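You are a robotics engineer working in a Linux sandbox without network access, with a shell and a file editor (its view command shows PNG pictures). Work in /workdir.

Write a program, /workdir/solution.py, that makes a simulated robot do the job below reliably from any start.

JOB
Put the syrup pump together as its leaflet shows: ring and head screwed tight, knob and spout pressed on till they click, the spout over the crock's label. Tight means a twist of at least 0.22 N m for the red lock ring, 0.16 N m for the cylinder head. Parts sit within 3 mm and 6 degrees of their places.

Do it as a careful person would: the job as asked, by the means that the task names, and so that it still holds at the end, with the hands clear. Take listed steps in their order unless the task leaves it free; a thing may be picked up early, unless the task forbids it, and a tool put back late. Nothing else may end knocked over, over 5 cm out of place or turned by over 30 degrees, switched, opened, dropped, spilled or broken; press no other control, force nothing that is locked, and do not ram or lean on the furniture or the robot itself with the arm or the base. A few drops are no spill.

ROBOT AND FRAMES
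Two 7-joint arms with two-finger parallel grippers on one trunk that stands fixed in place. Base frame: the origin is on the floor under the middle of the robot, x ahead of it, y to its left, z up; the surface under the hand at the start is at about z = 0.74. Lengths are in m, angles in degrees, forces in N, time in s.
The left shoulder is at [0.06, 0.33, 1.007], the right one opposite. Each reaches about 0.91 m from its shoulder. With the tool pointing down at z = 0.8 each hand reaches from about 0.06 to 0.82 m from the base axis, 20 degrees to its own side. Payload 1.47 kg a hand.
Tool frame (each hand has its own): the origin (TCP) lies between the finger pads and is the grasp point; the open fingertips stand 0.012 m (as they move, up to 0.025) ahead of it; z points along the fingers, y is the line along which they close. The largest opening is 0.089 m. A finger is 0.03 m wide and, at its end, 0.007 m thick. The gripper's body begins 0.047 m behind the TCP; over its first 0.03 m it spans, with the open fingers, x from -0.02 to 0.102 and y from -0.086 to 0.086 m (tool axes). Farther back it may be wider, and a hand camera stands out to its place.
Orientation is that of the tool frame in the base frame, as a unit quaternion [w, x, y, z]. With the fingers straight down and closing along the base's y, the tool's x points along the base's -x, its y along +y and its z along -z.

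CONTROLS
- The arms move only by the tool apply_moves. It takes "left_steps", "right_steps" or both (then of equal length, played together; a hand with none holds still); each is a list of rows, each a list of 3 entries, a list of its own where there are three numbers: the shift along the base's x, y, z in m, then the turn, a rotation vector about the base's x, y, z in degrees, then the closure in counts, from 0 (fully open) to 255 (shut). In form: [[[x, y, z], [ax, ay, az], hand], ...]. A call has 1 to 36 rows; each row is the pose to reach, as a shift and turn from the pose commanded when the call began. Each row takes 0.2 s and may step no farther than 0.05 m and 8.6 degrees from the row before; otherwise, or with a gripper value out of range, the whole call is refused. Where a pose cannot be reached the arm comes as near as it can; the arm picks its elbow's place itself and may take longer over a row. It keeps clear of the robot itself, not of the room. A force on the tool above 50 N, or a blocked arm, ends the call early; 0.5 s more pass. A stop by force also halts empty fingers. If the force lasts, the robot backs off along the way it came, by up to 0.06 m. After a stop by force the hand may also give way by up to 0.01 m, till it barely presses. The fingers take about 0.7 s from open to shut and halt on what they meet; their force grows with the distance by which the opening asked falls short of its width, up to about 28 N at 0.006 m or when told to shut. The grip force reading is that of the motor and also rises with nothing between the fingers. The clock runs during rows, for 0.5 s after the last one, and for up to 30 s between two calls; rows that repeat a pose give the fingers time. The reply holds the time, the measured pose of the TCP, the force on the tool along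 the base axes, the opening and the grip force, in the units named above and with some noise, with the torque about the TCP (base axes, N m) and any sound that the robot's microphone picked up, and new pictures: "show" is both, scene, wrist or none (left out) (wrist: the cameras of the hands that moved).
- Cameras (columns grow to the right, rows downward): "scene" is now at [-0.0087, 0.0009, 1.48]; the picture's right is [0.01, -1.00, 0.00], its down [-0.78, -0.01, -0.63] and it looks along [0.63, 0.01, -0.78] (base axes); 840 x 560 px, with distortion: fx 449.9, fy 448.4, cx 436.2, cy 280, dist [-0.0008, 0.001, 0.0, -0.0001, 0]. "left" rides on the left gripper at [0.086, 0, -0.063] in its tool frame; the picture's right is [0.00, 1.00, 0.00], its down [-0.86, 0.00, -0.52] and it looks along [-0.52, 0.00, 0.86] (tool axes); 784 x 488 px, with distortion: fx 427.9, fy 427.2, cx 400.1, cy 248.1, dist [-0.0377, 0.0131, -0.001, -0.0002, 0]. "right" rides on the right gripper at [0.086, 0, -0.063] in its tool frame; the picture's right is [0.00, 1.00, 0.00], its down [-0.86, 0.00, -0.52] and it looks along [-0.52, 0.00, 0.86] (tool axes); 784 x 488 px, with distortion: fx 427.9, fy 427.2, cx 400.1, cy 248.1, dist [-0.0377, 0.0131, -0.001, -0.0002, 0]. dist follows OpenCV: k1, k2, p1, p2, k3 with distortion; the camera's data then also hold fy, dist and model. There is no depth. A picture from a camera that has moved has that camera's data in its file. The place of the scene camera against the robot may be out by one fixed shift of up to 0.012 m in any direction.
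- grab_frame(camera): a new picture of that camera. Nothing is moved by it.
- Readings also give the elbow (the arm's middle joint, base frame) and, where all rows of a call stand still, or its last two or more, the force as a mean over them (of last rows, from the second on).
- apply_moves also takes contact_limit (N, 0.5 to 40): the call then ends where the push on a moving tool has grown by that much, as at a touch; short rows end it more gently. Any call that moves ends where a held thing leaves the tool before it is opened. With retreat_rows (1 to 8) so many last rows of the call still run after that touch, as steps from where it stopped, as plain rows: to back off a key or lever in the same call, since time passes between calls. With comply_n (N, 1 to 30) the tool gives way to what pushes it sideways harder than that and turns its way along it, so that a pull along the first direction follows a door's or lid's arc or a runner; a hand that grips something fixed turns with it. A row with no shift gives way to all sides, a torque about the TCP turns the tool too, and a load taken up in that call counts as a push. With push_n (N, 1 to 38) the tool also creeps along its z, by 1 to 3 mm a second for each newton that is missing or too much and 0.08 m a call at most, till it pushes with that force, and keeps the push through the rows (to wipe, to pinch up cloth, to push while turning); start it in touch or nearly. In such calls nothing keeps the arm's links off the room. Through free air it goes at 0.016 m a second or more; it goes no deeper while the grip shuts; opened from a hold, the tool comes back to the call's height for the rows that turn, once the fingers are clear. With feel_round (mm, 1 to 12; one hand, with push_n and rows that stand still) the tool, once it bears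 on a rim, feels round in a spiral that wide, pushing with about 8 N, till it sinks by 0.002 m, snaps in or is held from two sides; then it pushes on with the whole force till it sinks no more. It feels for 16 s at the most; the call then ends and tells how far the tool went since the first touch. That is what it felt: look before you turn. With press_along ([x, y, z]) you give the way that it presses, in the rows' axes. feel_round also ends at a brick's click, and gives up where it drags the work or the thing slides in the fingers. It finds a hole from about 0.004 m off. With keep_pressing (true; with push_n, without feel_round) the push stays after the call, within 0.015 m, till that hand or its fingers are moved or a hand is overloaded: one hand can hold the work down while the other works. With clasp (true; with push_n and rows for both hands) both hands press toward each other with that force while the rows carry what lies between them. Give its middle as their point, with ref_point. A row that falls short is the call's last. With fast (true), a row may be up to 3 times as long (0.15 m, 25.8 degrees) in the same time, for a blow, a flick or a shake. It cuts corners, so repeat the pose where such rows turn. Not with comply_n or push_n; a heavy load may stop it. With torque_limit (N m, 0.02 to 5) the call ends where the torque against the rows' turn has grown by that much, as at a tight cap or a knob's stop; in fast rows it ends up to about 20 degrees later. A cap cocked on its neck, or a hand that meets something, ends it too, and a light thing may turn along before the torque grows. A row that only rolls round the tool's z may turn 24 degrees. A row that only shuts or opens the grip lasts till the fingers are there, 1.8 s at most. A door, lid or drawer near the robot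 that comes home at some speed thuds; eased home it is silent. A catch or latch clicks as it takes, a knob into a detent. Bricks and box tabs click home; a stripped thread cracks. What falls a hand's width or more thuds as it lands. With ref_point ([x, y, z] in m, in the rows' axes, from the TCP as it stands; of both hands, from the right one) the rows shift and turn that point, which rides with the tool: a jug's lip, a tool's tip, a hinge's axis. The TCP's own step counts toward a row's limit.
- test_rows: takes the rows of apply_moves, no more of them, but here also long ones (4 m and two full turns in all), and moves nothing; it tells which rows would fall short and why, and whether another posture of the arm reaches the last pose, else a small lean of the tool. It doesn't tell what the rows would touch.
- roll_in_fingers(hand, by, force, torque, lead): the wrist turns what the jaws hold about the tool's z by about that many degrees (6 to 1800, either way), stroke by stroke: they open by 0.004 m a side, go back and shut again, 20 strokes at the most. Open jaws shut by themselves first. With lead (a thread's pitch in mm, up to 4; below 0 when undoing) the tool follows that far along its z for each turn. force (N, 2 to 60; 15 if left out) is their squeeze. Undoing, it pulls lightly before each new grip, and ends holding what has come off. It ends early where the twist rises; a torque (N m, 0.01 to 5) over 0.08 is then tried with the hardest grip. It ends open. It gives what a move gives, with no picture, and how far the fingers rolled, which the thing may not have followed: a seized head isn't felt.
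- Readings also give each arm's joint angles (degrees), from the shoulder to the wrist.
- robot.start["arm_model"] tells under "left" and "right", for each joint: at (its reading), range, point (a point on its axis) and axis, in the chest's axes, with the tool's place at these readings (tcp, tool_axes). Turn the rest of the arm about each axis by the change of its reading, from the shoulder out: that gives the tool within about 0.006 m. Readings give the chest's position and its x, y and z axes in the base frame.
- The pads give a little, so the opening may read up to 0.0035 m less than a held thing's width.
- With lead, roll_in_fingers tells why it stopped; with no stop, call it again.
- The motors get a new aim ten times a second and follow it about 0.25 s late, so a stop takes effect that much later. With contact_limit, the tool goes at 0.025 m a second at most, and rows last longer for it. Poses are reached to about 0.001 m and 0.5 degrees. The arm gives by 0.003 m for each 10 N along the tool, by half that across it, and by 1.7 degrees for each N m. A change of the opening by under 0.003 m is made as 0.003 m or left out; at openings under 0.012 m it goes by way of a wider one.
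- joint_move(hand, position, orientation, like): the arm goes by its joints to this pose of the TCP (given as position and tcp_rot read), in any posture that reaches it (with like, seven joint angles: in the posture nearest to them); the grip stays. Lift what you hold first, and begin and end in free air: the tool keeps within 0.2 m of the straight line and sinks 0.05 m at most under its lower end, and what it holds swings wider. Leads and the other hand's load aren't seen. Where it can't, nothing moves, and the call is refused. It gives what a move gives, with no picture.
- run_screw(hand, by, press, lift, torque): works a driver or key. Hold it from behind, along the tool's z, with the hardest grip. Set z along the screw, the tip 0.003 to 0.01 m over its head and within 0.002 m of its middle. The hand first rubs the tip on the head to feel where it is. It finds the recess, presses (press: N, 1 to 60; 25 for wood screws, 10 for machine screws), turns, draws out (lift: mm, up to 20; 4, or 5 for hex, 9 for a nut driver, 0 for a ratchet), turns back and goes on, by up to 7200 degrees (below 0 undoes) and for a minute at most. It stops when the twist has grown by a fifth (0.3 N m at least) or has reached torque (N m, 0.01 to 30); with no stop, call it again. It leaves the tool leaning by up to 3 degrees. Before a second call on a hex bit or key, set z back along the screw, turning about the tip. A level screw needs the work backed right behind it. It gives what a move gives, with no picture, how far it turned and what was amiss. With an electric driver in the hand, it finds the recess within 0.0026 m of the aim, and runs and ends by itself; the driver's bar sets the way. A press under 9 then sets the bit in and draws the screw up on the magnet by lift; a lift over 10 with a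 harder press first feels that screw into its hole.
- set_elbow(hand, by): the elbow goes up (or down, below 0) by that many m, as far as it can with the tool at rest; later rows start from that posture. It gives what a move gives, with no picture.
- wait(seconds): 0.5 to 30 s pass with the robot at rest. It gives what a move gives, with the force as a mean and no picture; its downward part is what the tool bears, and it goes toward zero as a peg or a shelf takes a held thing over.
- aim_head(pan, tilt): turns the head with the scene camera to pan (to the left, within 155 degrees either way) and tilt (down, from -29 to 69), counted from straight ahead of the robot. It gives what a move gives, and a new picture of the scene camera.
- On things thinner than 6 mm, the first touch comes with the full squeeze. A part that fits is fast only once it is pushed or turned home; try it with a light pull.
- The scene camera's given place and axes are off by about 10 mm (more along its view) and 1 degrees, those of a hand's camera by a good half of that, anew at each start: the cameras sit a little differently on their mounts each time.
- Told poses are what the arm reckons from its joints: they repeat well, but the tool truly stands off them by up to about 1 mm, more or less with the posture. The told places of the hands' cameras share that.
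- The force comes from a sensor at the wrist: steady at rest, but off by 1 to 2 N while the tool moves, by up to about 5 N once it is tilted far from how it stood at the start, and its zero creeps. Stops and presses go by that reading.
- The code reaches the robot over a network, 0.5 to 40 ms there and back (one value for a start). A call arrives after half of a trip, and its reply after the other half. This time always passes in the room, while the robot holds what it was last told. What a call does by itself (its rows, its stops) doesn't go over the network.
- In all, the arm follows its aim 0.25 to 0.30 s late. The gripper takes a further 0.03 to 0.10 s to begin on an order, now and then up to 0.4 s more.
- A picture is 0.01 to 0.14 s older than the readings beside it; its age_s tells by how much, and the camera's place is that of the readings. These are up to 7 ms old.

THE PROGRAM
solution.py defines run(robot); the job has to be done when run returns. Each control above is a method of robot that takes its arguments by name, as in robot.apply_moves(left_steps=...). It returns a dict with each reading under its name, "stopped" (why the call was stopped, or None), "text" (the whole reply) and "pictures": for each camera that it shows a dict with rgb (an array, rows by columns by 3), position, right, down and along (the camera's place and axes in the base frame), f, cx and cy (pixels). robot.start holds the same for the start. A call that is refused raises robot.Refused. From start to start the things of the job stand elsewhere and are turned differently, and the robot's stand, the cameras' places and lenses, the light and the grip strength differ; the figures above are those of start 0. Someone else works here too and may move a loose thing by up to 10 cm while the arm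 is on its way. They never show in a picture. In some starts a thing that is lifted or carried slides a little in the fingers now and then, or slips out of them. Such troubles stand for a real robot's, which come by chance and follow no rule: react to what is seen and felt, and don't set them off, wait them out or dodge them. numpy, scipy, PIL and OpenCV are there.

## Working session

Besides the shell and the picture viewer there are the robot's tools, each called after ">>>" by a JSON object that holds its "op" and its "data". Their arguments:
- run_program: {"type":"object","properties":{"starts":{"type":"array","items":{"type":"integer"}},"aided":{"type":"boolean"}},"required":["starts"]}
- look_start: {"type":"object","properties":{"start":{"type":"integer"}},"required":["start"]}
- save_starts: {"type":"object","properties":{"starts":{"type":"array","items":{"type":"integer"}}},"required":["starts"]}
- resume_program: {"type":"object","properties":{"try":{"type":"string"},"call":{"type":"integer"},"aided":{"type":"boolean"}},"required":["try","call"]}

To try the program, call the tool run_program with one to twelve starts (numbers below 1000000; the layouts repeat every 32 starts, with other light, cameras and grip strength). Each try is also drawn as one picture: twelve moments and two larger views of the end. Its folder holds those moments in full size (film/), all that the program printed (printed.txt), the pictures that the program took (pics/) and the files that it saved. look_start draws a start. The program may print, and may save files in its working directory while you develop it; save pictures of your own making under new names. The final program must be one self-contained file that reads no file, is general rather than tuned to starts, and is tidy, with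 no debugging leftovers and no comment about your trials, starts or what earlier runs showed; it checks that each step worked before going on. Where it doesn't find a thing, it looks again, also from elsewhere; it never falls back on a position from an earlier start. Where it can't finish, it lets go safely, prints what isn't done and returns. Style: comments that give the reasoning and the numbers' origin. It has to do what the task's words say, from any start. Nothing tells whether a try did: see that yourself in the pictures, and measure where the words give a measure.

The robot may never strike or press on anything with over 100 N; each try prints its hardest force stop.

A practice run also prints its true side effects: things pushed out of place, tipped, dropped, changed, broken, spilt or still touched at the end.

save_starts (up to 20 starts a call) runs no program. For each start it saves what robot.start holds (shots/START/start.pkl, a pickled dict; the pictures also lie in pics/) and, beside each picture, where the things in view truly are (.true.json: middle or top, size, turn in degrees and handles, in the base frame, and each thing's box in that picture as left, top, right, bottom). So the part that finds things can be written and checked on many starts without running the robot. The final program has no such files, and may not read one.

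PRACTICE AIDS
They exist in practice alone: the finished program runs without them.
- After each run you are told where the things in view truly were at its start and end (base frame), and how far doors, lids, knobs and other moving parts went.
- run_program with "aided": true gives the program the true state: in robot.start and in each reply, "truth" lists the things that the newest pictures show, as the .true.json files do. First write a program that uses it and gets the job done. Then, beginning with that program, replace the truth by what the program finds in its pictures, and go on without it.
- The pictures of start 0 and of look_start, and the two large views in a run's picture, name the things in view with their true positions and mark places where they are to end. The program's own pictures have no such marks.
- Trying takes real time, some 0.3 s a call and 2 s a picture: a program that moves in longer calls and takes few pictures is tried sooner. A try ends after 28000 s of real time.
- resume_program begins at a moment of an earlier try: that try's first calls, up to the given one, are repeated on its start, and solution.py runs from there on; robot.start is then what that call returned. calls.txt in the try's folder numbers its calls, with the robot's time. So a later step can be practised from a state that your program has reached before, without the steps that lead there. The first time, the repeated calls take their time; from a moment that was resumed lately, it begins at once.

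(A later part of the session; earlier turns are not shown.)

```bash
cd /workdir && cat src/30_view* src/35_search*
```

```text
# ---------------------------------------------------------------------------------------------
# Pictures, and fitting shapes to their edges
# ---------------------------------------------------------------------------------------------

BEARINGS = 8  # directions into which edges are sorted


def told_camera(picture):
    axes = np.transpose([picture['right'], picture['down'], picture['along']])
    return pose(Rotation.from_matrix(axes).as_matrix(), picture['position'])


def sample(image, pixels):
    return cv2.remap(image, pixels.astype(np.float32), None, cv2.INTER_CUBIC)


def disc(radius):
    return cv2.getStructuringElement(cv2.MORPH_ELLIPSE, (2 * int(radius) + 1,) * 2)


class View:
    """A picture, freed of distortion, with the pose of its camera."""

    def __init__(self, picture, camera, tool=None, opening=None, grey=(1, 1, 1)):
        self.focal = np.array([picture['f'], picture['fy']])
        self.centre = np.array([picture['cx'], picture['cy']])
        lens = np.vstack([np.c_[np.diag(self.focal), self.centre], Z])
        self.rgb = cv2.undistort(picture['rgb'], lens, np.asarray(picture['dist'], float))
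        self.camera, self.eye, self.tool, self.grey = camera, camera[:3, 3], tool, np.float32(grey)
        self.open = np.pad(np.ones(np.array(self.rgb.shape[:2]) - 10, np.uint8), 5)
        if tool is not None:
            for box in finger_boxes(opening):
                self.blind(carry(tool, box_corners(box)), 3)

    def blind(self, points, margin):
        """Leaves out the part of the picture that these points span, and some pixels round it."""
        hull = cv2.convexHull(self.project(points).astype(np.int32))
        cv2.fillConvexPoly(self.open, hull, 0)
        cv2.polylines(self.open, [hull], True, 0, 2 * margin)

    def project(self, points):
        local = (points - self.eye) @ self.camera[:3, :3]
        return local[..., :2] / np.maximum(local[..., 2:], 0.01) * self.focal + self.centre

    def scale(self, points):
        """Pixels for each metre across the view, at these points."""
        return self.focal[0] / np.maximum((points - self.eye) @ self.camera[:3, 2], 0.01)

    def at(self, image, pixels):
        """The values of an image of this view at the nearest pixels."""
        index = np.clip(pixels + 0.5, 0, np.array(self.open.shape[::-1]) - 1).astype(int)
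        return image[index[..., 1], index[..., 0]]

    def sees(self, points, others=()):
        """Which points are in the picture, and hidden by none of the other (shape, pose)."""
        seen = self.at(self.open, self.project(points)) > 0
        for shape, frame in others:
            back = inverse(frame)
            seen[seen] = ~shape.hides(carry(back, points[seen]), carry(back, self.eye))
        return seen

    def across(self, points, directions):
        """The normals, in the picture, of edges that run in these directions."""
        along = self.project(points + directions * 1e-4) - self.project(points)
        return unit(along)[:, ::-1] * [1, -1]

    def outline(self, shape, frame, others=()):
        """The visible edges of a shape: points, normals in the picture and lengths in pixels."""
        rows = shape.edges(carry(inverse(frame), self.eye))
        rows = rows[self.sees(carry(frame, rows[:, :3]), others)]
        points, directions = carry(frame, rows[:, :3]), rows[:, 3:6] @ frame[:3, :3].T
        ends = self.project(points + directions * rows[:, 6:])
        return points, self.across(points, directions), norm(ends - self.project(points))

    def rates(self, points, normals, about):
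        """Pixels that edges move for a turn (degrees) about a point and for a shift (mm)."""
        slope = np.sum(normals * (self.project(points) - self.centre) / self.focal, 1)
        shift = np.c_[normals, -slope] @ self.camera[:3, :3].T * self.scale(points)[:, None]
        return np.c_[np.radians(np.cross(points - about, shift)), shift * MM]

    @cached_property
    def gradient(self):
        """Change per pixel of each colour, to the right and downward.

        The square root evens out the contrast between dark and bright parts of the picture.
        """
        image = np.sqrt(cv2.GaussianBlur(self.rgb.astype(np.float32), (0, 0), 0.7) + 8) * 23
        return [cv2.Scharr(image, -1, *order) / 32 for order in ((1, 0), (0, 1))]

    @cached_property
    def grain(self):
        """The gradient that noise alone gives; most of any picture is plain surface."""
        return np.quantile(norm(self.gradient[0][::4, ::4]), 0.4) + 0.2

    @cached_property
    def hsv(self):
        """Hue, saturation and brightness, with the camera's colour cast taken out."""
        even = cv2.GaussianBlur(self.rgb, (0, 0), 1) * (self.grey.min() / self.grey)
        return cv2.cvtColor(even.astype(np.uint8), cv2.COLOR_RGB2HSV)

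    def coloured(self, colour):
        """Which pixels have a colour."""
        (first, last), saturation, brightness = colour
        table = np.median(self.hsv[::8, ::8, 2])
        low, high = np.c_[[0, 180], np.multiply(saturation, 255), np.multiply(brightness, table)]
        hues = np.uint8((2 * np.arange(256) - first) % 360 <= last - first)
        return cv2.inRange(self.hsv, low, high) & cv2.LUT(self.hsv[..., 0], hues)

    @cached_property
    def bearings(self):
        """For each bearing of an edge, how clearly (0 to 100) one runs there; at half size."""
        right, down = self.gradient
        xx, xy, yy = (np.einsum('ijk,ijk->ij', a, b)
                      for a, b in ((right, right), (right, down), (down, down)))
        angles = np.linspace(0, np.pi, BEARINGS, endpoint=False, dtype=np.float32)
        across = np.sqrt([abs(xx * c * c + xy * 2 * c * s + yy * s * s)
                          for c, s in zip(np.cos(angles), np.sin(angles))])
        clear = np.maximum(across - 1.5 * np.roll(across, BEARINGS // 2, 0) - 1.5 * self.grain, 0)
        clear = (100 * clear / (clear + 3)).astype(np.uint8)
        return np.array([cv2.dilate(edges, disc(1))[::2, ::2] for edges in clear])

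    def crossings(self, points, normals, radius, signs=0):
        """The edges that each normal crosses within a radius, in half-pixel steps along it.

        Gives their exact offsets and how clear they are (0 to 1; 0 where there is none). With
        a sign, only an edge counts that gets brighter that way along the normal.
        """
        offsets = np.arange(-np.ceil(radius) - 0.5, np.ceil(radius) + 0.6, 0.5)
        pixels = self.project(points)[:, None] + offsets[:, None] * normals[:, None]
        right, down = (sample(part, pixels) for part in self.gradient)
        nx, ny = normals.T[..., None, None]
        across = right * nx + down * ny
        strength = norm(across)
        clear = np.maximum(strength - 1.5 * norm(right * ny - down * nx) - 1.5 * self.grain, 0)
        clear *= across.sum(-1) * np.reshape(signs, (-1, 1)) >= 0
        before, here, after = strength[:, :-2], strength[:, 1:-1], strength[:, 2:]
        peak = (here > before) & (here >= after)
        finer = (before - after) / np.minimum(before - 2 * here + after, -1e-6) / 4
        return offsets[1:-1] + finer * peak, (clear / (clear + 5))[:, 1:-1] * peak

    def edges_near(self, points, normals, radius, signs=0):
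        """Offset (pixels) and clearness of the likeliest edge along each normal."""
        offsets, clear = self.crossings(points, normals, radius, signs)
        best = np.arange(len(points)), np.argmax(clear * np.exp(-(offsets / radius) ** 2), 1)
        return offsets[best], clear[best]


def best_step(rates, weights, offsets, clear, stiffness, moved, starts):
    """The change of a pose that brings most of its edges onto crossings, and what it scores.

    Rims and chamfers give parallel edges on which a fit can stick, so it is run from many starts
    at once. They are spread so that they move the edges about as far as crossings are known.
    """
    count, width = clear.shape
    nearest = ndimage.distance_transform_edt(clear < 0.1, sampling=(width, 1),
                                             return_distances=False, return_indices=True)
    own = nearest[0] == np.arange(count)[:, None]
    offsets, clear = offsets[tuple(nearest)], clear[tuple(nearest)] * own
    squares = (rates[:, :, None] * rates[:, None]).reshape(count, -1)
    mean_square = (weights @ squares).reshape(6, 6) / weights.sum()
    spread = np.linalg.inv(np.diag(stiffness) + mean_square / (width / 12) ** 2)
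    steps = np.random.default_rng(0).normal(size=(starts, 6)) @ np.linalg.cholesky(spread).T
    steps[0] = 0
    for tolerance in np.geomspace(max(width / 12, 1), 0.8, 8):
        moves = steps @ rates.T
        at = np.arange(count), np.clip(2 * moves + width / 2, 0, width - 1).astype(int)
        misses = (offsets[at] - moves) ** 2 + tolerance ** 2
        fits = weights * clear[at] * tolerance ** 2 / misses
        scores = fits.sum(1) - (moved + steps) ** 2 @ stiffness
        square = ((fits / misses) @ squares).reshape(-1, 6, 6) + np.diag(stiffness)
        pull = (fits / misses * offsets[at]) @ rates - stiffness * moved
        steps = np.linalg.solve(square, pull[..., None])[..., 0]
    best = np.argmax(scores)
    return steps[best], fits[best].sum()


def fit(shape, guess, views, slack, reach=6, others=(), axes=np.eye(3), pivot=None):
    """Moves a shape until its edges lie on those of the views. Gives the pose and the match.

    slack is the expected error of the guess about (degrees) and along (mm) the given axes, at
    the pivot; reach is how far (mm) edges are looked for. The match is the share of the outline
    that lies on a clear edge.
    """
    frame, moved, match = guess, np.zeros(6), 0
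    stiffness = 1 / np.square(slack, dtype=float)
    for distance, starts in ((reach, 60), (reach / 2, 30), (0.7, 1)):
        about = carry(frame, shape.middle if pivot is None else pivot)
        outlines = [(view, *view.outline(shape, frame, others)) for view in views]
        outlines = [outline for outline in outlines if len(outline[1])]
        if not outlines:
            return guess, 0
        radius = np.clip(max(o[0].scale(about) for o in outlines) * distance * MM, 3, 40)
        # Errors along an edge go together: some 8 pixels of it count as one measurement.
        rows = [(view.rates(points, normals, about) @ np.kron(np.eye(2), axes), lengths / 8,
                 *view.crossings(points, normals, radius))
                for view, points, normals, lengths in outlines]
        rates, weights, offsets, clear = map(np.concatenate, zip(*rows))
        step, found = best_step(rates, weights, offsets, clear, stiffness, moved, starts)
        moved += step
        frame = shifted(turned(frame, turn(axes @ step[:3], 1), about), axes @ step[3:] * MM)
        match = found / (weights.sum() + 4)
    return frame, match


# The straight edges that outline a finger for its own camera, in mm from the middle of the
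# pad's end (x, y outward, z): two ends, and the side on which the background lies.
FINGER_EDGES = np.array([[[15.85, 7.0, -15.0], [15.85, 7.0, -5.0], [1, 1, 0]],
                         [[-14.75, 0.15, -21.0], [-14.75, 0.15, -6.0], [-1, -1, 0]],
                         [[-10.0, 0.2, -1.05], [10.0, 0.2, -1.05], [0, -1, 1]],
                         [[15.3, 2.2, -1.7], [15.3, 6.0, -1.7], [1, 0, 1]],
                         [[7.75, 14.0, -33.0], [7.75, 14.0, -20.0], [1, 1, 0]]]) * MM


def camera_in_tool(shots):
    """Where a hand's camera truly sits, from (picture, opening) of its own black fingers.

    Gives that pose and the share of the fingers' edges that were found where it puts them.
    """
    count = 12
    line = np.linspace(FINGER_EDGES[:, 0], FINGER_EDGES[:, 1], count, axis=1).reshape(-1, 3)
    directions = np.repeat(unit(FINGER_EDGES[:, 1] - FINGER_EDGES[:, 0]), count, 0)
    outside = np.repeat(FINGER_EDGES[:, 2], count, 0)

    def finger_edges(camera):
        for picture, opening in shots:
            view = View(picture, camera)
            for side in np.array([[1, 1, 1], [1, -1, 1]]):
                points = (line + [0, opening / 2, fingertip(opening)]) * side
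                normals = view.across(points, directions * side)
                away = view.project(points + outside * side) - view.project(points)
                yield view, points, normals * np.sign(np.sum(normals * away, 1))[:, None]

    # The camera may be 15 mm off: first try all shifts for dark inside and bright outside.
    shifts = np.mgrid[-18:18:25j, -18:18:25j, -18:18:25j].reshape(3, -1).T * MM
    contrast = 0
    for view, points, normals in finger_edges(CAMERA):
        light = np.log(cv2.GaussianBlur(view.rgb.max(2), (0, 0), 1.5) + 10.0)
        pixels = view.project(points[::2] - shifts[:, None])
        step = view.at(light, pixels + 5 * normals[::2]) - view.at(light, pixels - 5 * normals[::2])
        contrast = contrast + np.tanh(2 * step).sum(1)
    camera = shifted(CAMERA, shifts[np.argmax(contrast)])
    for radius in (7, 5, 4, 3, 2, 2):
        rows = [np.c_[view.rates(points, normals, camera[:3, 3]),
                      np.transpose(view.edges_near(points, normals, radius, 1))][view.sees(points)]
                for view, points, normals in finger_edges(camera)]
        rates, offsets, clear = np.split(np.vstack(rows), [6, 7], 1)
        weights = clear ** 2 / np.hypot(0.25 * radius, offsets)
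        step = -np.linalg.lstsq(rates * weights, offsets * weights, rcond=None)[0][:, 0]
        camera = shifted(turned(camera, turn(step[:3], 1), camera[:3, 3]), step[3:] * MM)
    return camera, np.mean((clear > 0.3) & (abs(offsets) < 0.7))


# ---------------------------------------------------------------------------------------------
# Finding things whose place isn't known
# ---------------------------------------------------------------------------------------------

TABLE = 0.74

# Colours as ranges of hue (degrees), saturation and brightness (the table's is 1).
RED = (-20, 14), (0.28, 1), (0.3, 9)
ORANGE = (14, 40), (0.4, 1), (0.45, 9)
BROWN = (10, 36), (0.35, 1), (0.1, 1.6)
YELLOW = (36, 66), (0.33, 1), (0.5, 9)
GREEN = (70, 140), (0.09, 1), (0.3, 9)
BLUE = (195, 245), (0.22, 1), (0.2, 9)
BLACK = (0, 360), (0, 0.5), (0, 0.72)
GREY = (0, 360), (0, 0.2), (0.35, 9)


def fibonacci_sphere(count):
    height = np.linspace(-1, 1, count)
    return turn(Z, 137.5 * np.arange(count)) @ X * np.sqrt(1 - height ** 2)[:, None] \
        + np.outer(height, Z)


class Pattern:
    """A shape's outline as seen from all round, thinned to a few points for a quick search."""

    SIDES = fibonacci_sphere(160)
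    POINTS = 32

    def __init__(self, shape):
        outlines = []
        for side in self.SIDES:
            rows = shape.edges(shape.middle + 0.4 * side)
            run = np.cumsum(rows[:, 6] * norm(np.cross(rows[:, 3:6], side)))
            shares = (np.arange(self.POINTS) + 0.5) / self.POINTS
            outlines.append(rows[np.searchsorted(run, shares * run[-1])])
        outlines = np.array(outlines, np.float32)
        self.points, self.directions = outlines[..., :3] - shape.middle, outlines[..., 3:6]

    def offsets(self, view, middle, rotations):
        """For each rotation: the outline's pixels from the middle's, and each edge's bearing."""
        side = np.argmax((view.eye - middle) @ rotations @ self.SIDES.T, 1)
        back = np.swapaxes(rotations, 1, 2)
        points = middle + self.points[side] @ back
        pixels = view.project(points)
        run = view.project(points + self.directions[side] @ back * MM) - pixels
        bearing = np.round(np.arctan2(run[..., 0], -run[..., 1]) / np.pi * BEARINGS) % BEARINGS
        return pixels - view.project(middle), bearing.astype(np.int32)


def attitudes(shape, leans, round_part):
    """Rotations for each lean, in steps that move no point by more than 8 mm."""
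    found = []
    for tilt in leans:
        swing = shape.reach * (np.sin(np.radians(abs(tilt))) if round_part else 1)
        yaws = np.linspace(0, 360, 2 * int(np.pi * swing / (8 * MM) + 0.5) or 1, endpoint=False)
        found.append(turn(Z, yaws) @ turn(X, tilt))
    return np.concatenate(found)


def edge_votes(view, colour, scale, margin):
    """For each bearing and pixel (at half size): how clear an edge of that colour runs near by.

    Edges that cross it count against it, so that clutter doesn't match every outline. What the
    view doesn't show, and a margin round the picture, count neither for nor against.
    """
    radius = 1.5 * MM * scale
    near = cv2.dilate(view.coloured(colour), disc(2 * radius))[::2, ::2]
    votes = np.array([cv2.GaussianBlur(cv2.dilate(edges * near, disc(radius)), (0, 0), 0.8 * radius)
                      for edges in view.bearings], np.int16)
    votes -= np.roll(votes, BEARINGS // 2, 0) // 2 + 25
    votes *= view.open[::2, ::2]
    return np.pad(votes.astype(np.int8), [(0, 0), (margin, margin), (margin, margin)])


def search(part, views, ground, low, high, count=10):
    """The likeliest poses of a part between two corners of the table, roughly.

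    The part is tried in all its attitudes on a 4 mm grid. Within a tile of the grid it looks
    much the same, so one set of pixel offsets serves the whole tile.
    """
    shape, rotations, size = part.shape, part.attitudes, 16
    lifts = -((shape.skin[::3] - shape.middle) @ rotations[:, 2].T).min(0)
    tile = np.mgrid[:size, :size, :1].reshape(3, -1).T * 4 * MM
    corners = np.mgrid[low[0]:high[0]:size * 4 * MM, low[1]:high[1]:size * 4 * MM, :1]
    cells = corners.reshape(3, -1).T[:, None] + tile
    cells[..., 2] = ground(cells) + lifts.mean()
    scores = np.zeros(cells.shape[:2] + (len(rotations),), np.int16)
    for view in views:
        shown = np.flatnonzero(view.sees(cells).any(1))
        if not len(shown):
            continue
        scales = view.scale(cells[shown].mean(1))
        margin = int(scales.max() * shape.reach) + 2
        votes = edge_votes(view, part.colour, np.median(scales), margin)
        strides = np.array(votes.strides[::-1], np.int32)
        for i in shown:
            middle = cells[i].mean(0)
            offsets, bearing = part.pattern.offsets(view, middle, rotations)
            raised = view.project(middle + np.outer(lifts - lifts.mean(), Z)) - view.project(middle)
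            offsets = np.round((offsets + raised[:, None]) / 2).astype(np.int32)
            places = np.round(view.project(cells[i]) / 2).astype(np.int32)
            inside = np.all((places >= 0) & (places < view.bearings.shape[:0:-1]), 1)
            index = np.add.outer((offsets @ strides[:2] + bearing * strides[2]).T,
                                 (places[inside] + margin) @ strides[:2])
            scores[i, inside] += votes.take(index, mode='clip').sum(0, dtype=np.int16).T
    best, scores = scores.argmax(2).ravel(), scores.max(2).ravel()
    cells = cells.reshape(-1, 3)
    found = []
    while len(found) < count and scores.max() > 0:
        i = np.argmax(scores)
        middle = cells[i] + (lifts[best[i]] - lifts.mean()) * Z
        found.append(pose(rotations[best[i]], middle) @ pose(place=-shape.middle))
        scores[norm(cells - cells[i]) < 0.3 * shape.reach + 5 * MM] = 0
    return found
```

```bash
cd /workdir && cat src/40_bench* && cat dev/ts.py dev/lib.py
```

```text
# ---------------------------------------------------------------------------------------------
# What is known of the bench and of the things on it
# ---------------------------------------------------------------------------------------------

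class Trouble(Exception):
    """Something didn't work; the step may be tried again."""


@dataclass
class Grip:
    """Where the pads take a part, in mm in its frame."""

    width: float
    heights: tuple  # of the contact on the gripped axis, the best first
    room: float  # how far below the contact the fingers may reach
    x: float = 0
    spins: tuple = tuple(range(0, 360, 15))  # of the hand about that axis; 90 closes along x


@dataclass(eq=False)
class Part:
    """A thing on the bench. Its heights on the pump are in mm above the pump body's foot."""

    name: str
    shape: Shape
    colour: tuple
    grip: Grip = None
    x: float = CYLINDER_X  # where its axis stands on the pump body
    entry: float = 128.6  # height of its foot where it first has to fit
    loose: float = None  # ... where it rests before it is screwed or pressed home
    home: float = 0  # ... in the end
    torque: float = None  # N m that it has to be screwed tight with
    rests: tuple = (0,)  # leans in which it rests on a flat top
    leans: tuple = ()  # further ones, against something
    round: bool = True
    two_ended: bool = False  # either end may go down
    sketch: Shape = None  # what is searched for, if not its shape
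    pose: np.ndarray = None
    level: float = None  # height of its foot now, once it is on the pump

    @cached_property
    def pattern(self):
        return Pattern(self.sketch or self.shape)

    @cached_property
    def attitudes(self):
        return attitudes(self.shape, self.rests + self.leans, self.round)

    @property
    def middle(self):
        return carry(self.pose, self.shape.middle)

    def seat(self, height):
        """Its pose on the pump body, at a height."""
        return pose(place=np.array([self.x, 0, height]) * MM)

    def with_lean(self, frame, degrees):
        """A pose tipped about the part's middle until it has a given lean."""
        axis = unit(np.cross(Z, frame[:3, 2]) + 1e-9 * X)
        return turned(frame, turn(axis, degrees - lean(frame)), carry(frame, self.shape.middle))

    def tidied(self, frame):
        """The same pose, with a round part's y axis level and a two-ended one's foot down."""
        if self.two_ended and lean(frame) > 90:
            frame = turned(frame, turn(frame[:3, 0], 180), carry(frame, self.shape.middle))
        if self.round:
            up = frame[:3, 2]
            level = unit(np.cross(Z, up) + 1e-6 * Y)
            frame = pose(np.c_[np.cross(level, up), level, up], frame[:3, 3])
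        return frame

    def measure(self, guess, views, reach, others=()):
        """The part's pose near a guess, and how well it matches the views in edges and colour.

        A lean is hard to see exactly, so one in which the part rests is taken if it fits as well.
        """
        tilt = 6 if self.leans or len(self.rests) > 1 else 0.05
        frame, match = fit(self.shape, guess, views, (tilt, tilt, 5, *[reach / 2] * 3), reach, others)
        rest = min(np.abs(self.rests), key=lambda degrees: abs(degrees - lean(frame)))
        if abs(rest - lean(frame)) < 8:
            resting = fit(self.shape, self.with_lean(frame, rest), views, (0.05, 0.05, 2, 2, 2, 2),
                          2, others)
            if resting[1] > 0.88 * match:
                frame, match = resting
        return self.tidied(frame), match * min(1, 0.2 + 1.6 * self.colour_share(frame, views, others))

    def colour_share(self, frame, views, others=()):
        """How much of what the views should show of the part has its colour."""
        skin = self.shape.skin[::len(self.shape.skin) // 200 + 1]
        hits = []
        for view in views:
            points = carry(frame, skin)
            points = points[view.sees(points, [(self.shape, frame), *others])]
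            if len(points):
                hits += list(view.at(view.coloured(self.colour), view.project(points)) > 0)
        return np.sum(hits) / (len(hits) + 1)


def masked(views, things, margin):
    """Copies of views in which some (shape, pose) are blanked out."""
    copies = [copy(view) for view in views]
    for view in copies:
        view.open = view.open.copy()
        for shape, frame in things:
            for solid in shape.solids:
                view.blind(carry(frame, solid.hull), margin)
    return copies


class Relief:
    """The heights of everything on the bench, to keep a hand clear of it."""

    LOW, CELL, SIZE = np.array([0, -0.8]), 2 * MM, (560, 800)
    MARGINS = np.array([1, 4, 8, 16]) * MM

    def __init__(self, things, strangers):
        heights = np.full(self.SIZE, TABLE, np.float32)
        for shape, frame in things:
            points = carry(frame, shape.skin)
            np.maximum.at(heights.reshape(-1), self.cells(points), points[:, 2].astype(np.float32))
        self.heights = cv2.morphologyEx(heights, cv2.MORPH_CLOSE, np.ones((3, 3), np.uint8))
        self.widened = [cv2.dilate(self.heights, disc(m / self.CELL + 0.5)) for m in self.MARGINS]
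        self.strangers = strangers

    def cells(self, points):
        index = ((points[..., :2] - self.LOW) / self.CELL + 0.5).astype(int)
        return np.ravel_multi_index(np.moveaxis(index, -1, 0), self.SIZE, mode='clip')

    def under(self, points):
        return self.heights.take(self.cells(points))

    def room(self, points, ends=False):
        """For sets of points: how many of the MARGINS they keep to known things (0 at a touch),
        and which share of them may be in a strange one. Finger ends may pass closely over a top.
        """
        cells, z = self.cells(points), points[..., 2]
        kept = sum(np.all(z - heights.take(cells) > np.where(ends, 1.2 * MM, margin + MM), -1)
                   for heights, margin in zip(self.widened, self.MARGINS))
        return kept, np.mean(z < self.strangers.take(cells), -1)


def strange_heights(views):
    """How high things that aren't the pump's may stand, as a map in Relief's cells.

    In the views, the known things are blanked out. What is left is bare table where it shows no
    edge over a patch of 20 mm. Over a place that isn't bare, something may stand as high as
    the first level at which a view sees through to bare table.
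    """
    states = []
    for view in views:
        rough = (norm(np.hypot(*view.gradient)) > 2.5 * view.grain + 3) & (view.open > 0)
        patch = disc(10 * MM * view.focal[0] / (view.eye[2] - TABLE))
        bare = cv2.morphologyEx(cv2.medianBlur(np.uint8(~rough), 3), cv2.MORPH_OPEN, patch)
        states.append((2 - bare) * view.open)
    size = np.array(Relief.SIZE) // 2
    points = np.c_[np.argwhere(np.ones(size)) * 2 * Relief.CELL + Relief.LOW, np.zeros(size.prod())]
    heights, rising = np.zeros(len(points), np.float32), np.arange(len(points))
    for z in TABLE + np.arange(4, 290, 10) * MM:
        seen = np.array([view.at(state, view.project(points[rising] + z * Z))
                         for view, state in zip(views, states)])
        bare, taken = np.sum(seen == 1, 0), np.sum(seen == 2, 0)
        rising = rising[(taken >= 3 * bare) & ((taken >= 2) | (heights[rising] > 0))]
        heights[rising] = z + 5 * MM
    heights = cv2.morphologyEx(heights.reshape(size), cv2.MORPH_OPEN, disc(1))
    return cv2.resize(heights, Relief.SIZE[::-1], interpolation=cv2.INTER_NEAREST)


class Bench:
    """The pump's parts in the order of the leaflet, and where everything was last seen."""

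    FLOOR = pose(place=6 * MM * Z)  # the pump body's place in the crock

    def __init__(self):
        self.crock = Part('crock', CROCK, BROWN, round=False)
        self.board = Part('drying board', BOARD, GREEN, round=False)
        self.parts = [
            Part('pump body', BODY, GREY, Grip(38, (114,), 16, CYLINDER_X), x=0, entry=94,
                 round=False),
            Part('cover', COVER, GREY, Grip(8, (11,), 7, FIN_X, (90, 270)), x=0, home=94,
                 round=False),
            Part('lock ring', RING, RED, Grip(55, (7,), 5), loose=103, home=97, torque=0.22,
                 leans=(15,), two_ended=True),
            Part('small ball', SMALL_BALL, YELLOW, Grip(12.7, (6.35,), 4.6), RISER_X, home=106.6),
            Part('large ball', LARGE_BALL, BLUE, Grip(19, (9.5,), 7), home=15.5),
            Part('spring', SPRING, GREY, Grip(27.5, (52, 62), 16), home=24, rests=(0, 90),
                 leans=(15, 30, 45, 60, 75), two_ended=True, sketch=WIRE),
            Part('plunger', PLUNGER, GREY, Grip(12, (62, 74, 86), 17), home=94, rests=(0,),
                 leans=tuple(range(11, 100, 11))),
            Part('cylinder head', HEAD, GREY, Grip(50, (11,), 4.5), entry=175, loose=123, home=117,
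                 torque=0.16, leans=(15,)),
            *[Part('collar', COLLAR, ORANGE, Grip(26, (7,), 5), entry=189, home=home, rests=(0, 90),
                   leans=(30,), two_ended=True) for home in (134, 146)],
            Part('knob', KNOB, BLACK, Grip(40, (17,), 12), entry=189, loose=178.5, home=177,
                 rests=(0, 53, 90, 180)),
            Part('spout', SPOUT, GREY, Grip(29.6, (11,), 9, spins=(0, 90, 180, 270)), RISER_X,
                 loose=114, home=111, rests=(108, -108), leans=(0,), round=False)]
        self.body = self.parts[0]
        self.things = [self.crock, self.board] + self.parts
        self.strangers = np.zeros(Relief.SIZE, np.float32)

    def standing(self, *without):
        """Shape and pose of everything whose place is known."""
        return [(thing.shape, thing.pose) for thing in self.things
                if thing.pose is not None and thing not in without]

    def relief(self, *without):
        return Relief(self.standing(*without), self.strangers)

    @property
    def pump(self):
        return self.crock.pose @ self.FLOOR

    def put_pump(self, frame):
        """Notes where the crock stands with all that is on it, from the pump body's place."""
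        self.crock.pose = pose(turn(Z, heading(frame)), [*frame[:2, 3], TABLE])
        for part in self.parts:
            if part.level is not None:
                part.pose = self.pump @ part.seat(part.level)

    @staticmethod
    def put(part, frame):
        """Notes where a loose thing lies. An arm reckons heights up to 3 mm off, so a thing that
        is seen that near the table or the board's top is taken to lie on it.
        """
        gaps = carry(frame, part.shape.skin)[:, 2].min() - TABLE - np.array([0, 8 * MM])
        gap = min(gaps, key=abs)
        part.pose = shifted(frame, -gap * Z) if gap < 4 * MM else frame

    def find(self, part, groups, low, high):
        """The best (pose, match) for a thing in any group of views, away from all known things."""
        known = self.standing(part, self.board)
        tops = [(thing.shape, thing.pose) for thing in (self.board, self.parts[1])
                if thing is not part and thing.pose is not None]
        ground, best = Relief(tops, None), (None, 0)
        for views in groups:
            views = masked(views, known, 3)
            for guess in search(part, views, ground.under, low, high):
                guesses = [guess]
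                if not part.round:  # these look much the same turned end for end
                    guesses.append(turned(guess, turn(Z, 180), carry(guess, part.shape.middle)))
                for guess in guesses:
                    frame, match = part.measure(guess, views, 7)
                    if part.sketch:
                        match = np.sqrt(match * fit(part.sketch, frame, views, [1] * 6, 1)[1])
                    best = max(best, (frame, match), key=lambda found: found[1])
        return best


from lib import *
ims=[]
for s in map(int,sys.argv[2:]):
    L=load6(s); T=TR[s]+[t for e in L for t in e['truth']]; groups=[]; t0=time.time()
    for h in('left','right'):
        vs=[e['view']() for e in L if e['tag']=='survey' and e['hand']==h]
        g=np.median(np.vstack([(v.rgb[::8,::8]/(v.rgb[::8,::8].mean(2,keepdims=True)+1)).reshape(-1,3) for v in vs]),0)
        for v in vs: v.grey=np.float32(g); v.bearings; v.hsv
        groups.append(vs)
    b=Bench(); out=[]
    for p in b.things:
        F,m=b.find(p,groups,(.2,-.5),(.93,.56)); b.put(p,F)
        t=min([t for t in T if t['name']==NAME[p.name]],key=lambda t:norm(p.middle-t['centre']))
        out.append('%s %.0f/%.0f/%.0f'%(p.name[-6:],m*100,norm(p.middle-t['centre'])*1e3,lean(F)-t['tilt'] if p.round or t['tilt']>20 else wrapped(heading(F)-t['yaw']+90)))
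    t1=time.time(); b.strangers=strange_heights(masked(sum(groups,[]),b.standing(),7)); print(s,'%.0f %.1f'%(t1-t0,time.time()-t1),', '.join(out),flush=True); ims.append(show_map(b))
sheet(ims,2,sys.argv[1])
import pickle,glob,sys,time,os
for f in sorted(glob.glob('/workdir/src/*.py')): exec(compile(open(f).read(),f,'exec'))
np.set_printoptions(suppress=True,linewidth=200,precision=3)
def crop(v,shape,T,size=300,others=(),pad=1.25,draw=True):
    P,n,w=v.outline(shape,T,others); c=v.project(P if len(P)>20 and others else carry(T,shape.skin)); m=(c.min(0)+c.max(0))/2; r=(c.max(0)-c.min(0)).max()/2*pad; k=size/2/r
    A=np.array([[k,0,size/2-k*m[0]],[0,k,size/2-k*m[1]]])
    im=cv2.warpAffine(v.rgb,A,(size,size),flags=cv2.INTER_CUBIC)[:,:,::-1].copy()
    if draw and len(P):
        d,q=v.edges_near(P,n,2)
        for u,g in zip(v.project(P),q*np.exp(-(d/1.6)**2)): cv2.circle(im,tuple(np.round((A@[*u,1])*8).astype(int)),6,(0,255,0) if g>.3 else (255,0,255),-1,cv2.LINE_AA,3)
    return im
def sheet(ims,cols,f='/workdir/dev/a.png'):
    ims=list(ims)
    while len(ims)%cols: ims.append(0*ims[0])
    cv2.imwrite(f,np.vstack([np.hstack(ims[i:i+cols]) for i in range(0,len(ims),cols)]))
def dif(A,B): return np.r_[turn_vector(A[:3,:3]@B[:3,:3].T),(A-B)[:3,3]*1e3].round(2)
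TOLD={'left':pose(turn(Y,-0.14)@CAMERA[:3,:3],[.08552,.00007,-.06221]),'right':pose(turn(Y,-0.14)@CAMERA[:3,:3],[.08764,-.0002,-.06468])}
FC=pickle.load(open('/workdir/dev/fc.pkl','rb')); TR=pickle.load(open('/workdir/dev/truth.pkl','rb'))
SH={'syrup crock':CROCK,'pump body':BODY,'crock cover':COVER,'red lock ring':RING,'portion collar':COLLAR,'cylinder head':HEAD,'pump knob':KNOB,'plunger':PLUNGER,'pump spout':SPOUT,'pump spring':SPRING,'large valve ball':LARGE_BALL,'small valve ball':SMALL_BALL}
def truepose(t):
    shape=SH[t['name']]; Rm=turn(Z,t['yaw']-90); T=pose(Rm,np.array(t['centre'])-Rm@shape.middle); T[2,3]=t['foot_top_z'][0]; return T
def D(x): return pose(Rotation.from_rotvec(np.radians(x[:3])).as_matrix(),np.array(x[3:6])*1e-3)
import json
def loadpic(f):
    p=json.load(open(f[:-4]+'.json')); p['rgb']=cv2.imread(f)[:,:,::-1].copy(); return p
def tune(make,p0,cases,slack,steps=(.4,.2,.1),keys=None):
    """cases: list of (pose, views[, others]); coordinate search on summed match"""
    p=dict(p0); cases=[list(c) for c in cases]
    def ev(p,upd=False):
        sh=make(**p); t=0
        for c in cases:
            F,m=fit(sh,c[0],c[1],slack,2.5 if upd else 1,*c[2:]); t+=m
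            if upd: c[0]=F
        return t/len(cases)
    for st in steps:
        ev(p,True); best=ev(p)
        for k in keys or p:
            for sg in(1,-1):
                moved=False
                while True:
                    q=dict(p); q[k]=round(q[k]+sg*st,2); m=ev(q)
                    if m>best+3e-4: p,best,moved=q,m,True
                    else: break
                if moved: break
        print(st,round(best,3),p,flush=True)
    return p,cases
def load6(s):
    L=pickle.load(open(f'/workdir/runs/006_start{s}/log.pkl','rb'))
    for e in L:
        if e['hand']!='scene':
            h=e['hand']; pic=e['pic']; tool=told_camera(pic)@inverse(TOLD[h]); e['view']=lambda pic=pic,tool=tool,h=h: View(pic,tool@FC[s,h],tool,.0887)
    return L
S6=(12,14,18,29,30,13,20,27)
def tilted(sh,t,vs,slack=(5,5,5,3,3,2)):
    best=(None,-1)
    for yaw in range(0,360,15) if t['tilt'] else [0]:
        Rm=turn(Z,yaw)@turn(X,t['tilt']); T=pose(Rm,np.array(t['centre'])-Rm@sh.middle)
        r=fit(sh,T,vs,slack,5)
        if r[1]>best[1]: best=r
    return best
NAME={'crock':'syrup crock','drying board':'drying board','pump body':'pump body','cover':'crock cover','lock ring':'red lock ring','small ball':'small valve ball','large ball':'large valve ball','spring':'pump spring','plunger':'plunger','cylinder head':'cylinder head','collar':'portion collar','knob':'pump knob','spout':'pump spout'}
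def show_map(b):
    r=b.relief(); im=np.zeros(r.SIZE+(3,),np.uint8); im[...,1]=np.where(r.heights>TABLE+.001,70+np.clip((r.heights-TABLE)*1500,0,185),0)
    im[...,2]=np.where(b.strangers>0,70+np.clip((b.strangers-TABLE)*1500,0,185),0); im[...,0]=np.clip((b.strangers-TABLE-.12)*1500,0,255)
    return im[::-1,::-1][:480,30:-30].copy()
```

```bash
cd /workdir && cat dev/exp_base.py dev/mk.sh; cat dev/o1.txt dev/o2.txt
```

```text
import pickle, os, traceback
SH={'syrup crock':CROCK,'pump body':BODY,'crock cover':COVER,'red lock ring':RING,'portion collar':COLLAR,'cylinder head':HEAD,'pump knob':KNOB,'plunger':PLUNGER,'pump spout':SPOUT,'pump spring':SPRING,'large valve ball':LARGE_BALL,'small valve ball':SMALL_BALL}
np.set_printoptions(suppress=True,linewidth=200,precision=4)
OUT=open('log.txt','w')
def log(*a): print(*a,file=OUT,flush=True)
class R:
    def __init__(s,robot,n=0): s.r=robot; s.n=n; s.last=robot.start; s.Refused=robot.Refused; s.truth=[]
    def __getattr__(s,k):
        def f(**kw):
            s.n+=1
            r=getattr(s.r,k)(**kw)
            if 'left_position' in r: s.last=r
            if r['stopped']: log('   STOP',s.n,k,r['stopped'][:200])
            s.truth=r.get('truth',[])
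            return r
        return f
TOLD={'left':pose(turn(Y,-0.14)@CAMERA[:3,:3],[.08552,.00007,-.06221]),'right':pose(turn(Y,-0.14)@CAMERA[:3,:3],[.08764,-.0002,-.06468])}
class Arm:
    def __init__(s,rb,h,start):
        s.rb,s.h=rb,h; s.c=0; s.sg=1 if h=='left' else -1
        s.chain=Chain(start['arm_model'][h],pose(np.array(start['chest axes']).T,start['chest position'])); s.cam=CAMERA
        s.park=pose(turn(Z,-60*s.sg)@DOWN,[0.3,0.5*s.sg,1.08])
    def g(s,k): return np.array(s.rb.last[s.h+'_'+k])
    @property
    def tool(s): return pose(Rotation.from_quat(s.g('tcp_rot'),scalar_first=True).as_matrix(),s.g('position'))
    def say(s,tag,r=None):
        r=s.rb.last
        log(s.rb.n,tag,'t',r['time_s'],s.g('position'),'hd %.1f ln %.1f'%(heading(s.tool),180-lean(s.tool)),'F',s.g('contact_force'),'T',s.g('torque'),'w',s.g('width'),s.g('grip_force'),'|',{k:v for k,v in r.items() if not k.startswith(('left_','right_','chest','head pan','left joints','right joints','stopped in')) and k not in('time_s','stopped','text','pictures','truth','arm_model')})
    def jm(s,T):
        q,ok=s.chain.solve(T[None]); assert ok[0],(T,q)
        s.rb.joint_move(hand=s.h,position=T[:3,3].tolist(),orientation=Rotation.from_matrix(T[:3,:3]).as_quat(scalar_first=True).tolist(),like=q[0].tolist())
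    def rows(s,rows,**kw): return s.rb.apply_moves(**{s.h+'_steps':[[list(map(float,a)),list(map(float,b)),int(s.c)] for a,b in rows]},**kw)
    def move(s,T,step=0.03,**kw):
        d=T[:3,3]-s.tool[:3,3]; w=turn_vector(T[:3,:3]@s.tool[:3,:3].T); n=min(36,int(max(norm(d)/step,norm(w)/8))+1)
        return s.rows([(d*(i+1)/n,w*(i+1)/n) for i in range(n)],**kw)
    def by(s,d,step=0.03,**kw): return s.move(shifted(s.tool,d),step,**kw)
    def still(s,n=2,**kw): return s.rows([([0,0,0],[0,0,0])]*n,**kw)
    def grip(s,w):
        s.c=int(np.clip(round((WIDEST-w)/0.00035),0,255)) if w>0 else 255; return s.still(1)
    def look(s):
        s.rb.wait(seconds=0.5); p=s.rb.grab_frame(camera=s.h)['pictures'][s.h]; tool=told_camera(p)@inverse(TOLD[s.h])
        v=View(p,tool@s.cam,tool,float(s.g('width'))); v.pic=p; return v
def view(t,dist,yaw,pitch):
    Rm=turn(Z,yaw)@turn(Y,31-pitch)@DOWN
    return pose(Rm,np.array(t)-dist*Rm@CAMERA[:3,2]-Rm@CAMERA[:3,3])
def truepose(t):
    shape=SH[t['name']]; Rm=turn(Z,t['yaw']-90); T=pose(Rm,np.array(t['centre'])-Rm@shape.middle); T[2,3]=t['foot_top_z'][0]; return T
def tell(rb,*names):
    for t in rb.truth:
        if t['name'] in (names or SH): log('   true',t['name'],t['centre'],'yaw',t['yaw'],'tilt',t['tilt'],t['foot_top_z'],{k:v for k,v in t.items() if k not in('name','centre','yaw','tilt','foot_top_z','box','size')})
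def true(rb,name,i=0): return truepose([t for t in rb.truth if t['name']==name][i])
def down(p,yaw=0): return pose(turn(Z,yaw)@DOWN,p)
def locate(a,name,T,yaw=0,i=0,others=(),slack=(.01,.01,1,2,2,.3),focus=None,hs=(0.10,0.05)):
    sh=SH[name]; top=carry(T,np.r_[0,0,sh.height] if focus is None else focus); vs=[]
    a.jm(down([min(top[0]-0.04,0.6),top[1],max(1.06,top[2]+hs[0])],yaw))
    for hh in hs: a.move(down(top+hh*Z,yaw)); vs.append(a.look())
    c=[truepose(t) for t in a.rb.truth if t['name']==name]
    T0=min(c,key=lambda U:norm(U[:3,3]-T[:3,3])) if c else T
    if name=='pump spring': return T0
    F,m=fit(sh,T0,vs,slack,3,others); log('   fit',name,F[:3,3],'%.1f'%heading(F),'m %.2f'%m,'vs true',(F-T0)[:3,3]*1e3); return F
def pick(a,T,p,yaw,opening,lift):
    G=down(carry(T,p),yaw); a.grip(opening); a.move(shifted(G,0.03*Z)); a.move(G,contact_limit=5); a.move(G); a.say('at grasp'); a.grip(0); a.say('shut')
    held=inverse(a.tool)@T; a.look(); a.by(0.02*Z,0.005); a.still(3); a.say('lifted'); a.by([-0.03,0,lift]); return held
def inhand(a,name,held,slack=(1,3,1,2,.3,1)):
    v=a.look(); F,m=fit(SH[name],v.tool@held,[v],slack,4,axes=v.tool[:3,:3],pivot=carry(inverse(held),[0,0,.012])); n=inverse(v.tool)@F
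    log('   inhand',name,'m %.2f'%m,turn_vector(n[:3,:3]@held[:3,:3].T),(n-held)[:3,3]*1e3); return n
def save(name,rb,arms,start,**kw): pickle.dump(dict(n=rb.n,start={k:v for k,v in start.items() if k!='pictures'},cam={h:a.cam for h,a in arms.items()},c={h:a.c for h,a in arms.items()},**kw),open(name+'.pkl','wb')); log('SAVED',name,rb.n)
def restore(robot,path):
    d=pickle.load(open(path,'rb')); rb=R(robot,d['n']); arms={h:Arm(rb,h,d['start']) for h in('left','right')}
    for h,a in arms.items(): a.cam=d['cam'][h]; a.c=d['c'][h]
    return rb,arms,d
def begin(robot):
    rb=R(robot); st=robot.start; arms={h:Arm(rb,h,st) for h in('left','right')}; L,Rr=arms['left'],arms['right']
    Rr.jm(Rr.park); L.jm(L.park); rb.grab_frame(camera='scene')
    W={}
    for t in rb.truth+st['truth']:
        if t['name'] in SH and not any(norm(truepose(t)[:3,3]-U[:3,3])<.005 for U in W.values()): W[t['name']+('2' if t['name'] in W else '')]=truepose(t)
    c=W['syrup crock'][:3,3]
    for a in(Rr,L):
        a.jm(down([c[0]-0.05,c[1]+a.sg*.07,0.99],-60*a.sg)); sh=[]
        for w in(WIDEST,0.054,0.019): a.grip(w); v=a.look(); sh.append((v.pic,v.opening))
        a.cam,q=camera_in_tool(sh); log('cal',a.h,q); a.grip(WIDEST)
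        if a is Rr: a.jm(a.park)
    return rb,st,arms,W
def align(a,T,tip):
    a.move(shifted(T,0.004*Z))
    for dz in(0.002,0):
        e=carry(shifted(T,dz*Z),tip)-carry(a.tool,tip); e[:2]*=0.6; a.rows([(e,[0,0,0])])
    log('   align',(carry(T,tip)-carry(a.tool,tip))*1e3,turn_vector(T[:3,:3]@a.tool[:3,:3].T))
def extra(r): return ' / '.join(l for l in r['text'].split('\n') if not l.startswith(('left_','right_','time_s','chest','head pan','left joints','right joints')))

def high(a): a.by(.035*Z); a.by([-0.04,.04*a.sg,1.02-a.tool[2,3]])

DATA=[]
def keep(tag,vs,**kw): DATA.append(dict(tag=tag,views=[(v.pic,v.camera,v.tool,v.opening) for v in vs],**kw)); pickle.dump(DATA,open('data.pkl','wb'))
def measure(a,name,T,yaw,others=(),slack=(.01,.01,1,3,3,2),focus=None,hh=.06,sh=None):
    sh=sh or SH[name]; top=carry(T,np.r_[0,0,sh.height] if focus is None else focus); vs=[]
    r=(top-a.chain.shoulder)[:2]; a.jm(down([*(a.chain.shoulder[:2]+r*min(1,.6/norm(r))),1.02],yaw))
    for d in(-45,45,0): a.move(down(top+hh*Z,yaw+d)); vs.append(a.look())
    c=[truepose(t) for t in a.rb.truth if t['name']==name]
    T0=min(c,key=lambda U:norm(U[:3,3]-T[:3,3])) if c else T
    if name=='pump spout': T0=turned(shifted(T0,.003*Z),turn(T0[:3,1],3),carry(T0,sh.middle))
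    F,m=fit(sh,T0,vs,slack,3,others); log('   fit',name,F[:3,3],'%.1f'%heading(F),'m %.2f'%m,'vs true',((F-T0)[:3,3]*1e3).round(1)); keep(name,vs,F=F,T0=T0); return F

TOP=Shape(Turned([(15.3,109),(19,109),(18.6,127),(17.3,128.6),(15.3,128.6)],(-40,0)),Turned([(7.9,96),(11,96),(11,127.3),(10,128.6),(7.9,128.6)],(50,0)))
def pump(a,W,yaw,hh=.06):
    B=W['pump body']; B=W['pump body']=measure(a,'pump body',B,yaw,slack=(.05,.05,1,3,3,2),focus=[-.04,0,.1286],sh=TOP,hh=hh); high(a); return B
def fetch(a,W,name,yaw,z,opening,spot,key=None,gap=.004,w=0,hh=.07,yaw2=None,others=(),target=None):
    a.grip(WIDEST); P=measure(a,name,W[key or name],yaw,hh=hh); B=W['pump body']
    G=down(carry(P,[0,0,z]),yaw); a.grip(opening); a.move(shifted(G,0.03*Z)); a.move(G,0.01); vb=a.look(); P,m=fit(SH[name],P,[vb],(.01,.01,.1,.5,.5,.5),1.5); a.grip(w); a.say('shut '+name)
    v0=a.look(); held=inverse(vb.tool)@P; log('   held',held[:3,3]*1e3,m); held[1,3]=0; a.by(0.08*Z); tg=carry(B,spot); a.by([-.03,0,tg[2]+z+.02-a.tool[2,3]])
    T=down(tg,yaw if yaw2 is None else yaw2); T=shifted(T,tg-carry(T,held[:3,3])); a.move(shifted(T,0.02*Z)); a.move(shifted(T,.012*Z)); v=a.look()
    B2,m=fit(target or TOP,B,[v],(.05,.05,1,2,2,2),3,[(SH[name],v.tool@held)]); log('   hover',((B2-B)[:3,3]*1e3).round(1),m); W['pump body']=B2; T=shifted(T,carry(B2,spot)-tg)
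    align(a,shifted(T,gap*Z),held[:3,3]); keep('held '+name,[vb,v0,v,a.look()],held=held,B=B2); tell(a.rb,name,'red lock ring'); return T
CYL=[-.04,0,.1286]
#!/bin/bash
# usage: mk.sh exp.py -> solution.py
cd /workdir; cat src/00_head.py src/10_geom.py src/20_shapes.py src/25_parts.py src/28_hand.py src/30_view.py src/50_chain.py dev/exp_base.py "$@" > solution.py; python -c "
import os; os.chdir('/tmp'); exec(open('/workdir/solution.py').read())"
18 61 0.3 crock 59/2/180,  board 49/54/90, p body 47/2/0, cover 56/0/0, k ring 67/1/0, l ball 60/2/0, e ball 52/2/0, spring 38/5/-0, lunger 57/2/0, r head 48/1/0, collar 67/2/-1, collar 60/2/0, knob 62/1/0, spout 50/2/0
12 63 0.3 crock 58/1/180,  board 41/1/179, p body 45/1/-0, cover 63/2/-0, k ring 64/3/0, l ball 58/1/0, e ball 54/3/0, spring 34/2/0, lunger 51/2/2, r head 54/2/0, collar 70/1/0, collar 64/2/1, knob 52/2/0, spout 35/1/0
14 57 0.3 crock 66/1/-0,  board 44/0/180, p body 44/1/-0, cover 63/1/-0, k ring 55/1/0, l ball 50/1/0, e ball 56/1/0, spring 43/2/0, lunger 55/1/-0, r head 55/2/0, collar 69/1/0, collar 64/1/0, knob 26/6/-1, spout 50/1/-0
29 64 0.3 crock 44/2/179,  board 32/3/178, p body 42/1/0, cover 65/0/0, k ring 57/1/0, l ball 47/11/0, e ball 51/2/0, spring 30/2/0, lunger 30/1/0, r head 56/1/0, collar 51/1/-0, collar 33/6/29, knob 28/6/1, spout 45/4/0
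30 61 0.3 crock 46/2/-0,  board 52/44/90, p body 40/1/-0, cover 58/2/-0, k ring 62/3/0, l ball 44/1/0, e ball 51/2/0, spring 21/740/-48, lunger 37/2/0, r head 48/2/0, collar 48/4/0, collar 45/9/79, knob 28/5/-37, spout 42/2/0
13 55 0.2 crock 56/1/-0,  board 44/1/180, p body 45/1/0, cover 63/0/0, k ring 64/4/0, l ball 49/1/0, e ball 61/1/0, spring 41/2/0, lunger 54/1/0, r head 52/1/0, collar 59/2/0, collar 31/7/35, knob 49/2/0, spout 41/1/-0
20 61 0.3 crock 58/2/-180,  board 43/48/90, p body 46/1/-0, cover 64/2/-0, k ring 63/2/0, l ball 43/1/0, e ball 46/1/0, spring 34/2/0, lunger 35/2/1, r head 54/2/0, collar 68/2/0, collar 63/2/0, knob 38/2/0, spout 37/1/-0
27 64 0.3 crock 60/0/0,  board 44/1/180, p body 45/1/-0, cover 67/1/0, k ring 65/1/0, l ball 57/1/0, e ball 56/1/0, spring 38/1/-2, lunger 59/1/0, r head 45/1/0, collar 69/1/0, collar 66/1/0, knob 60/1/0, spout 51/1/-0
```

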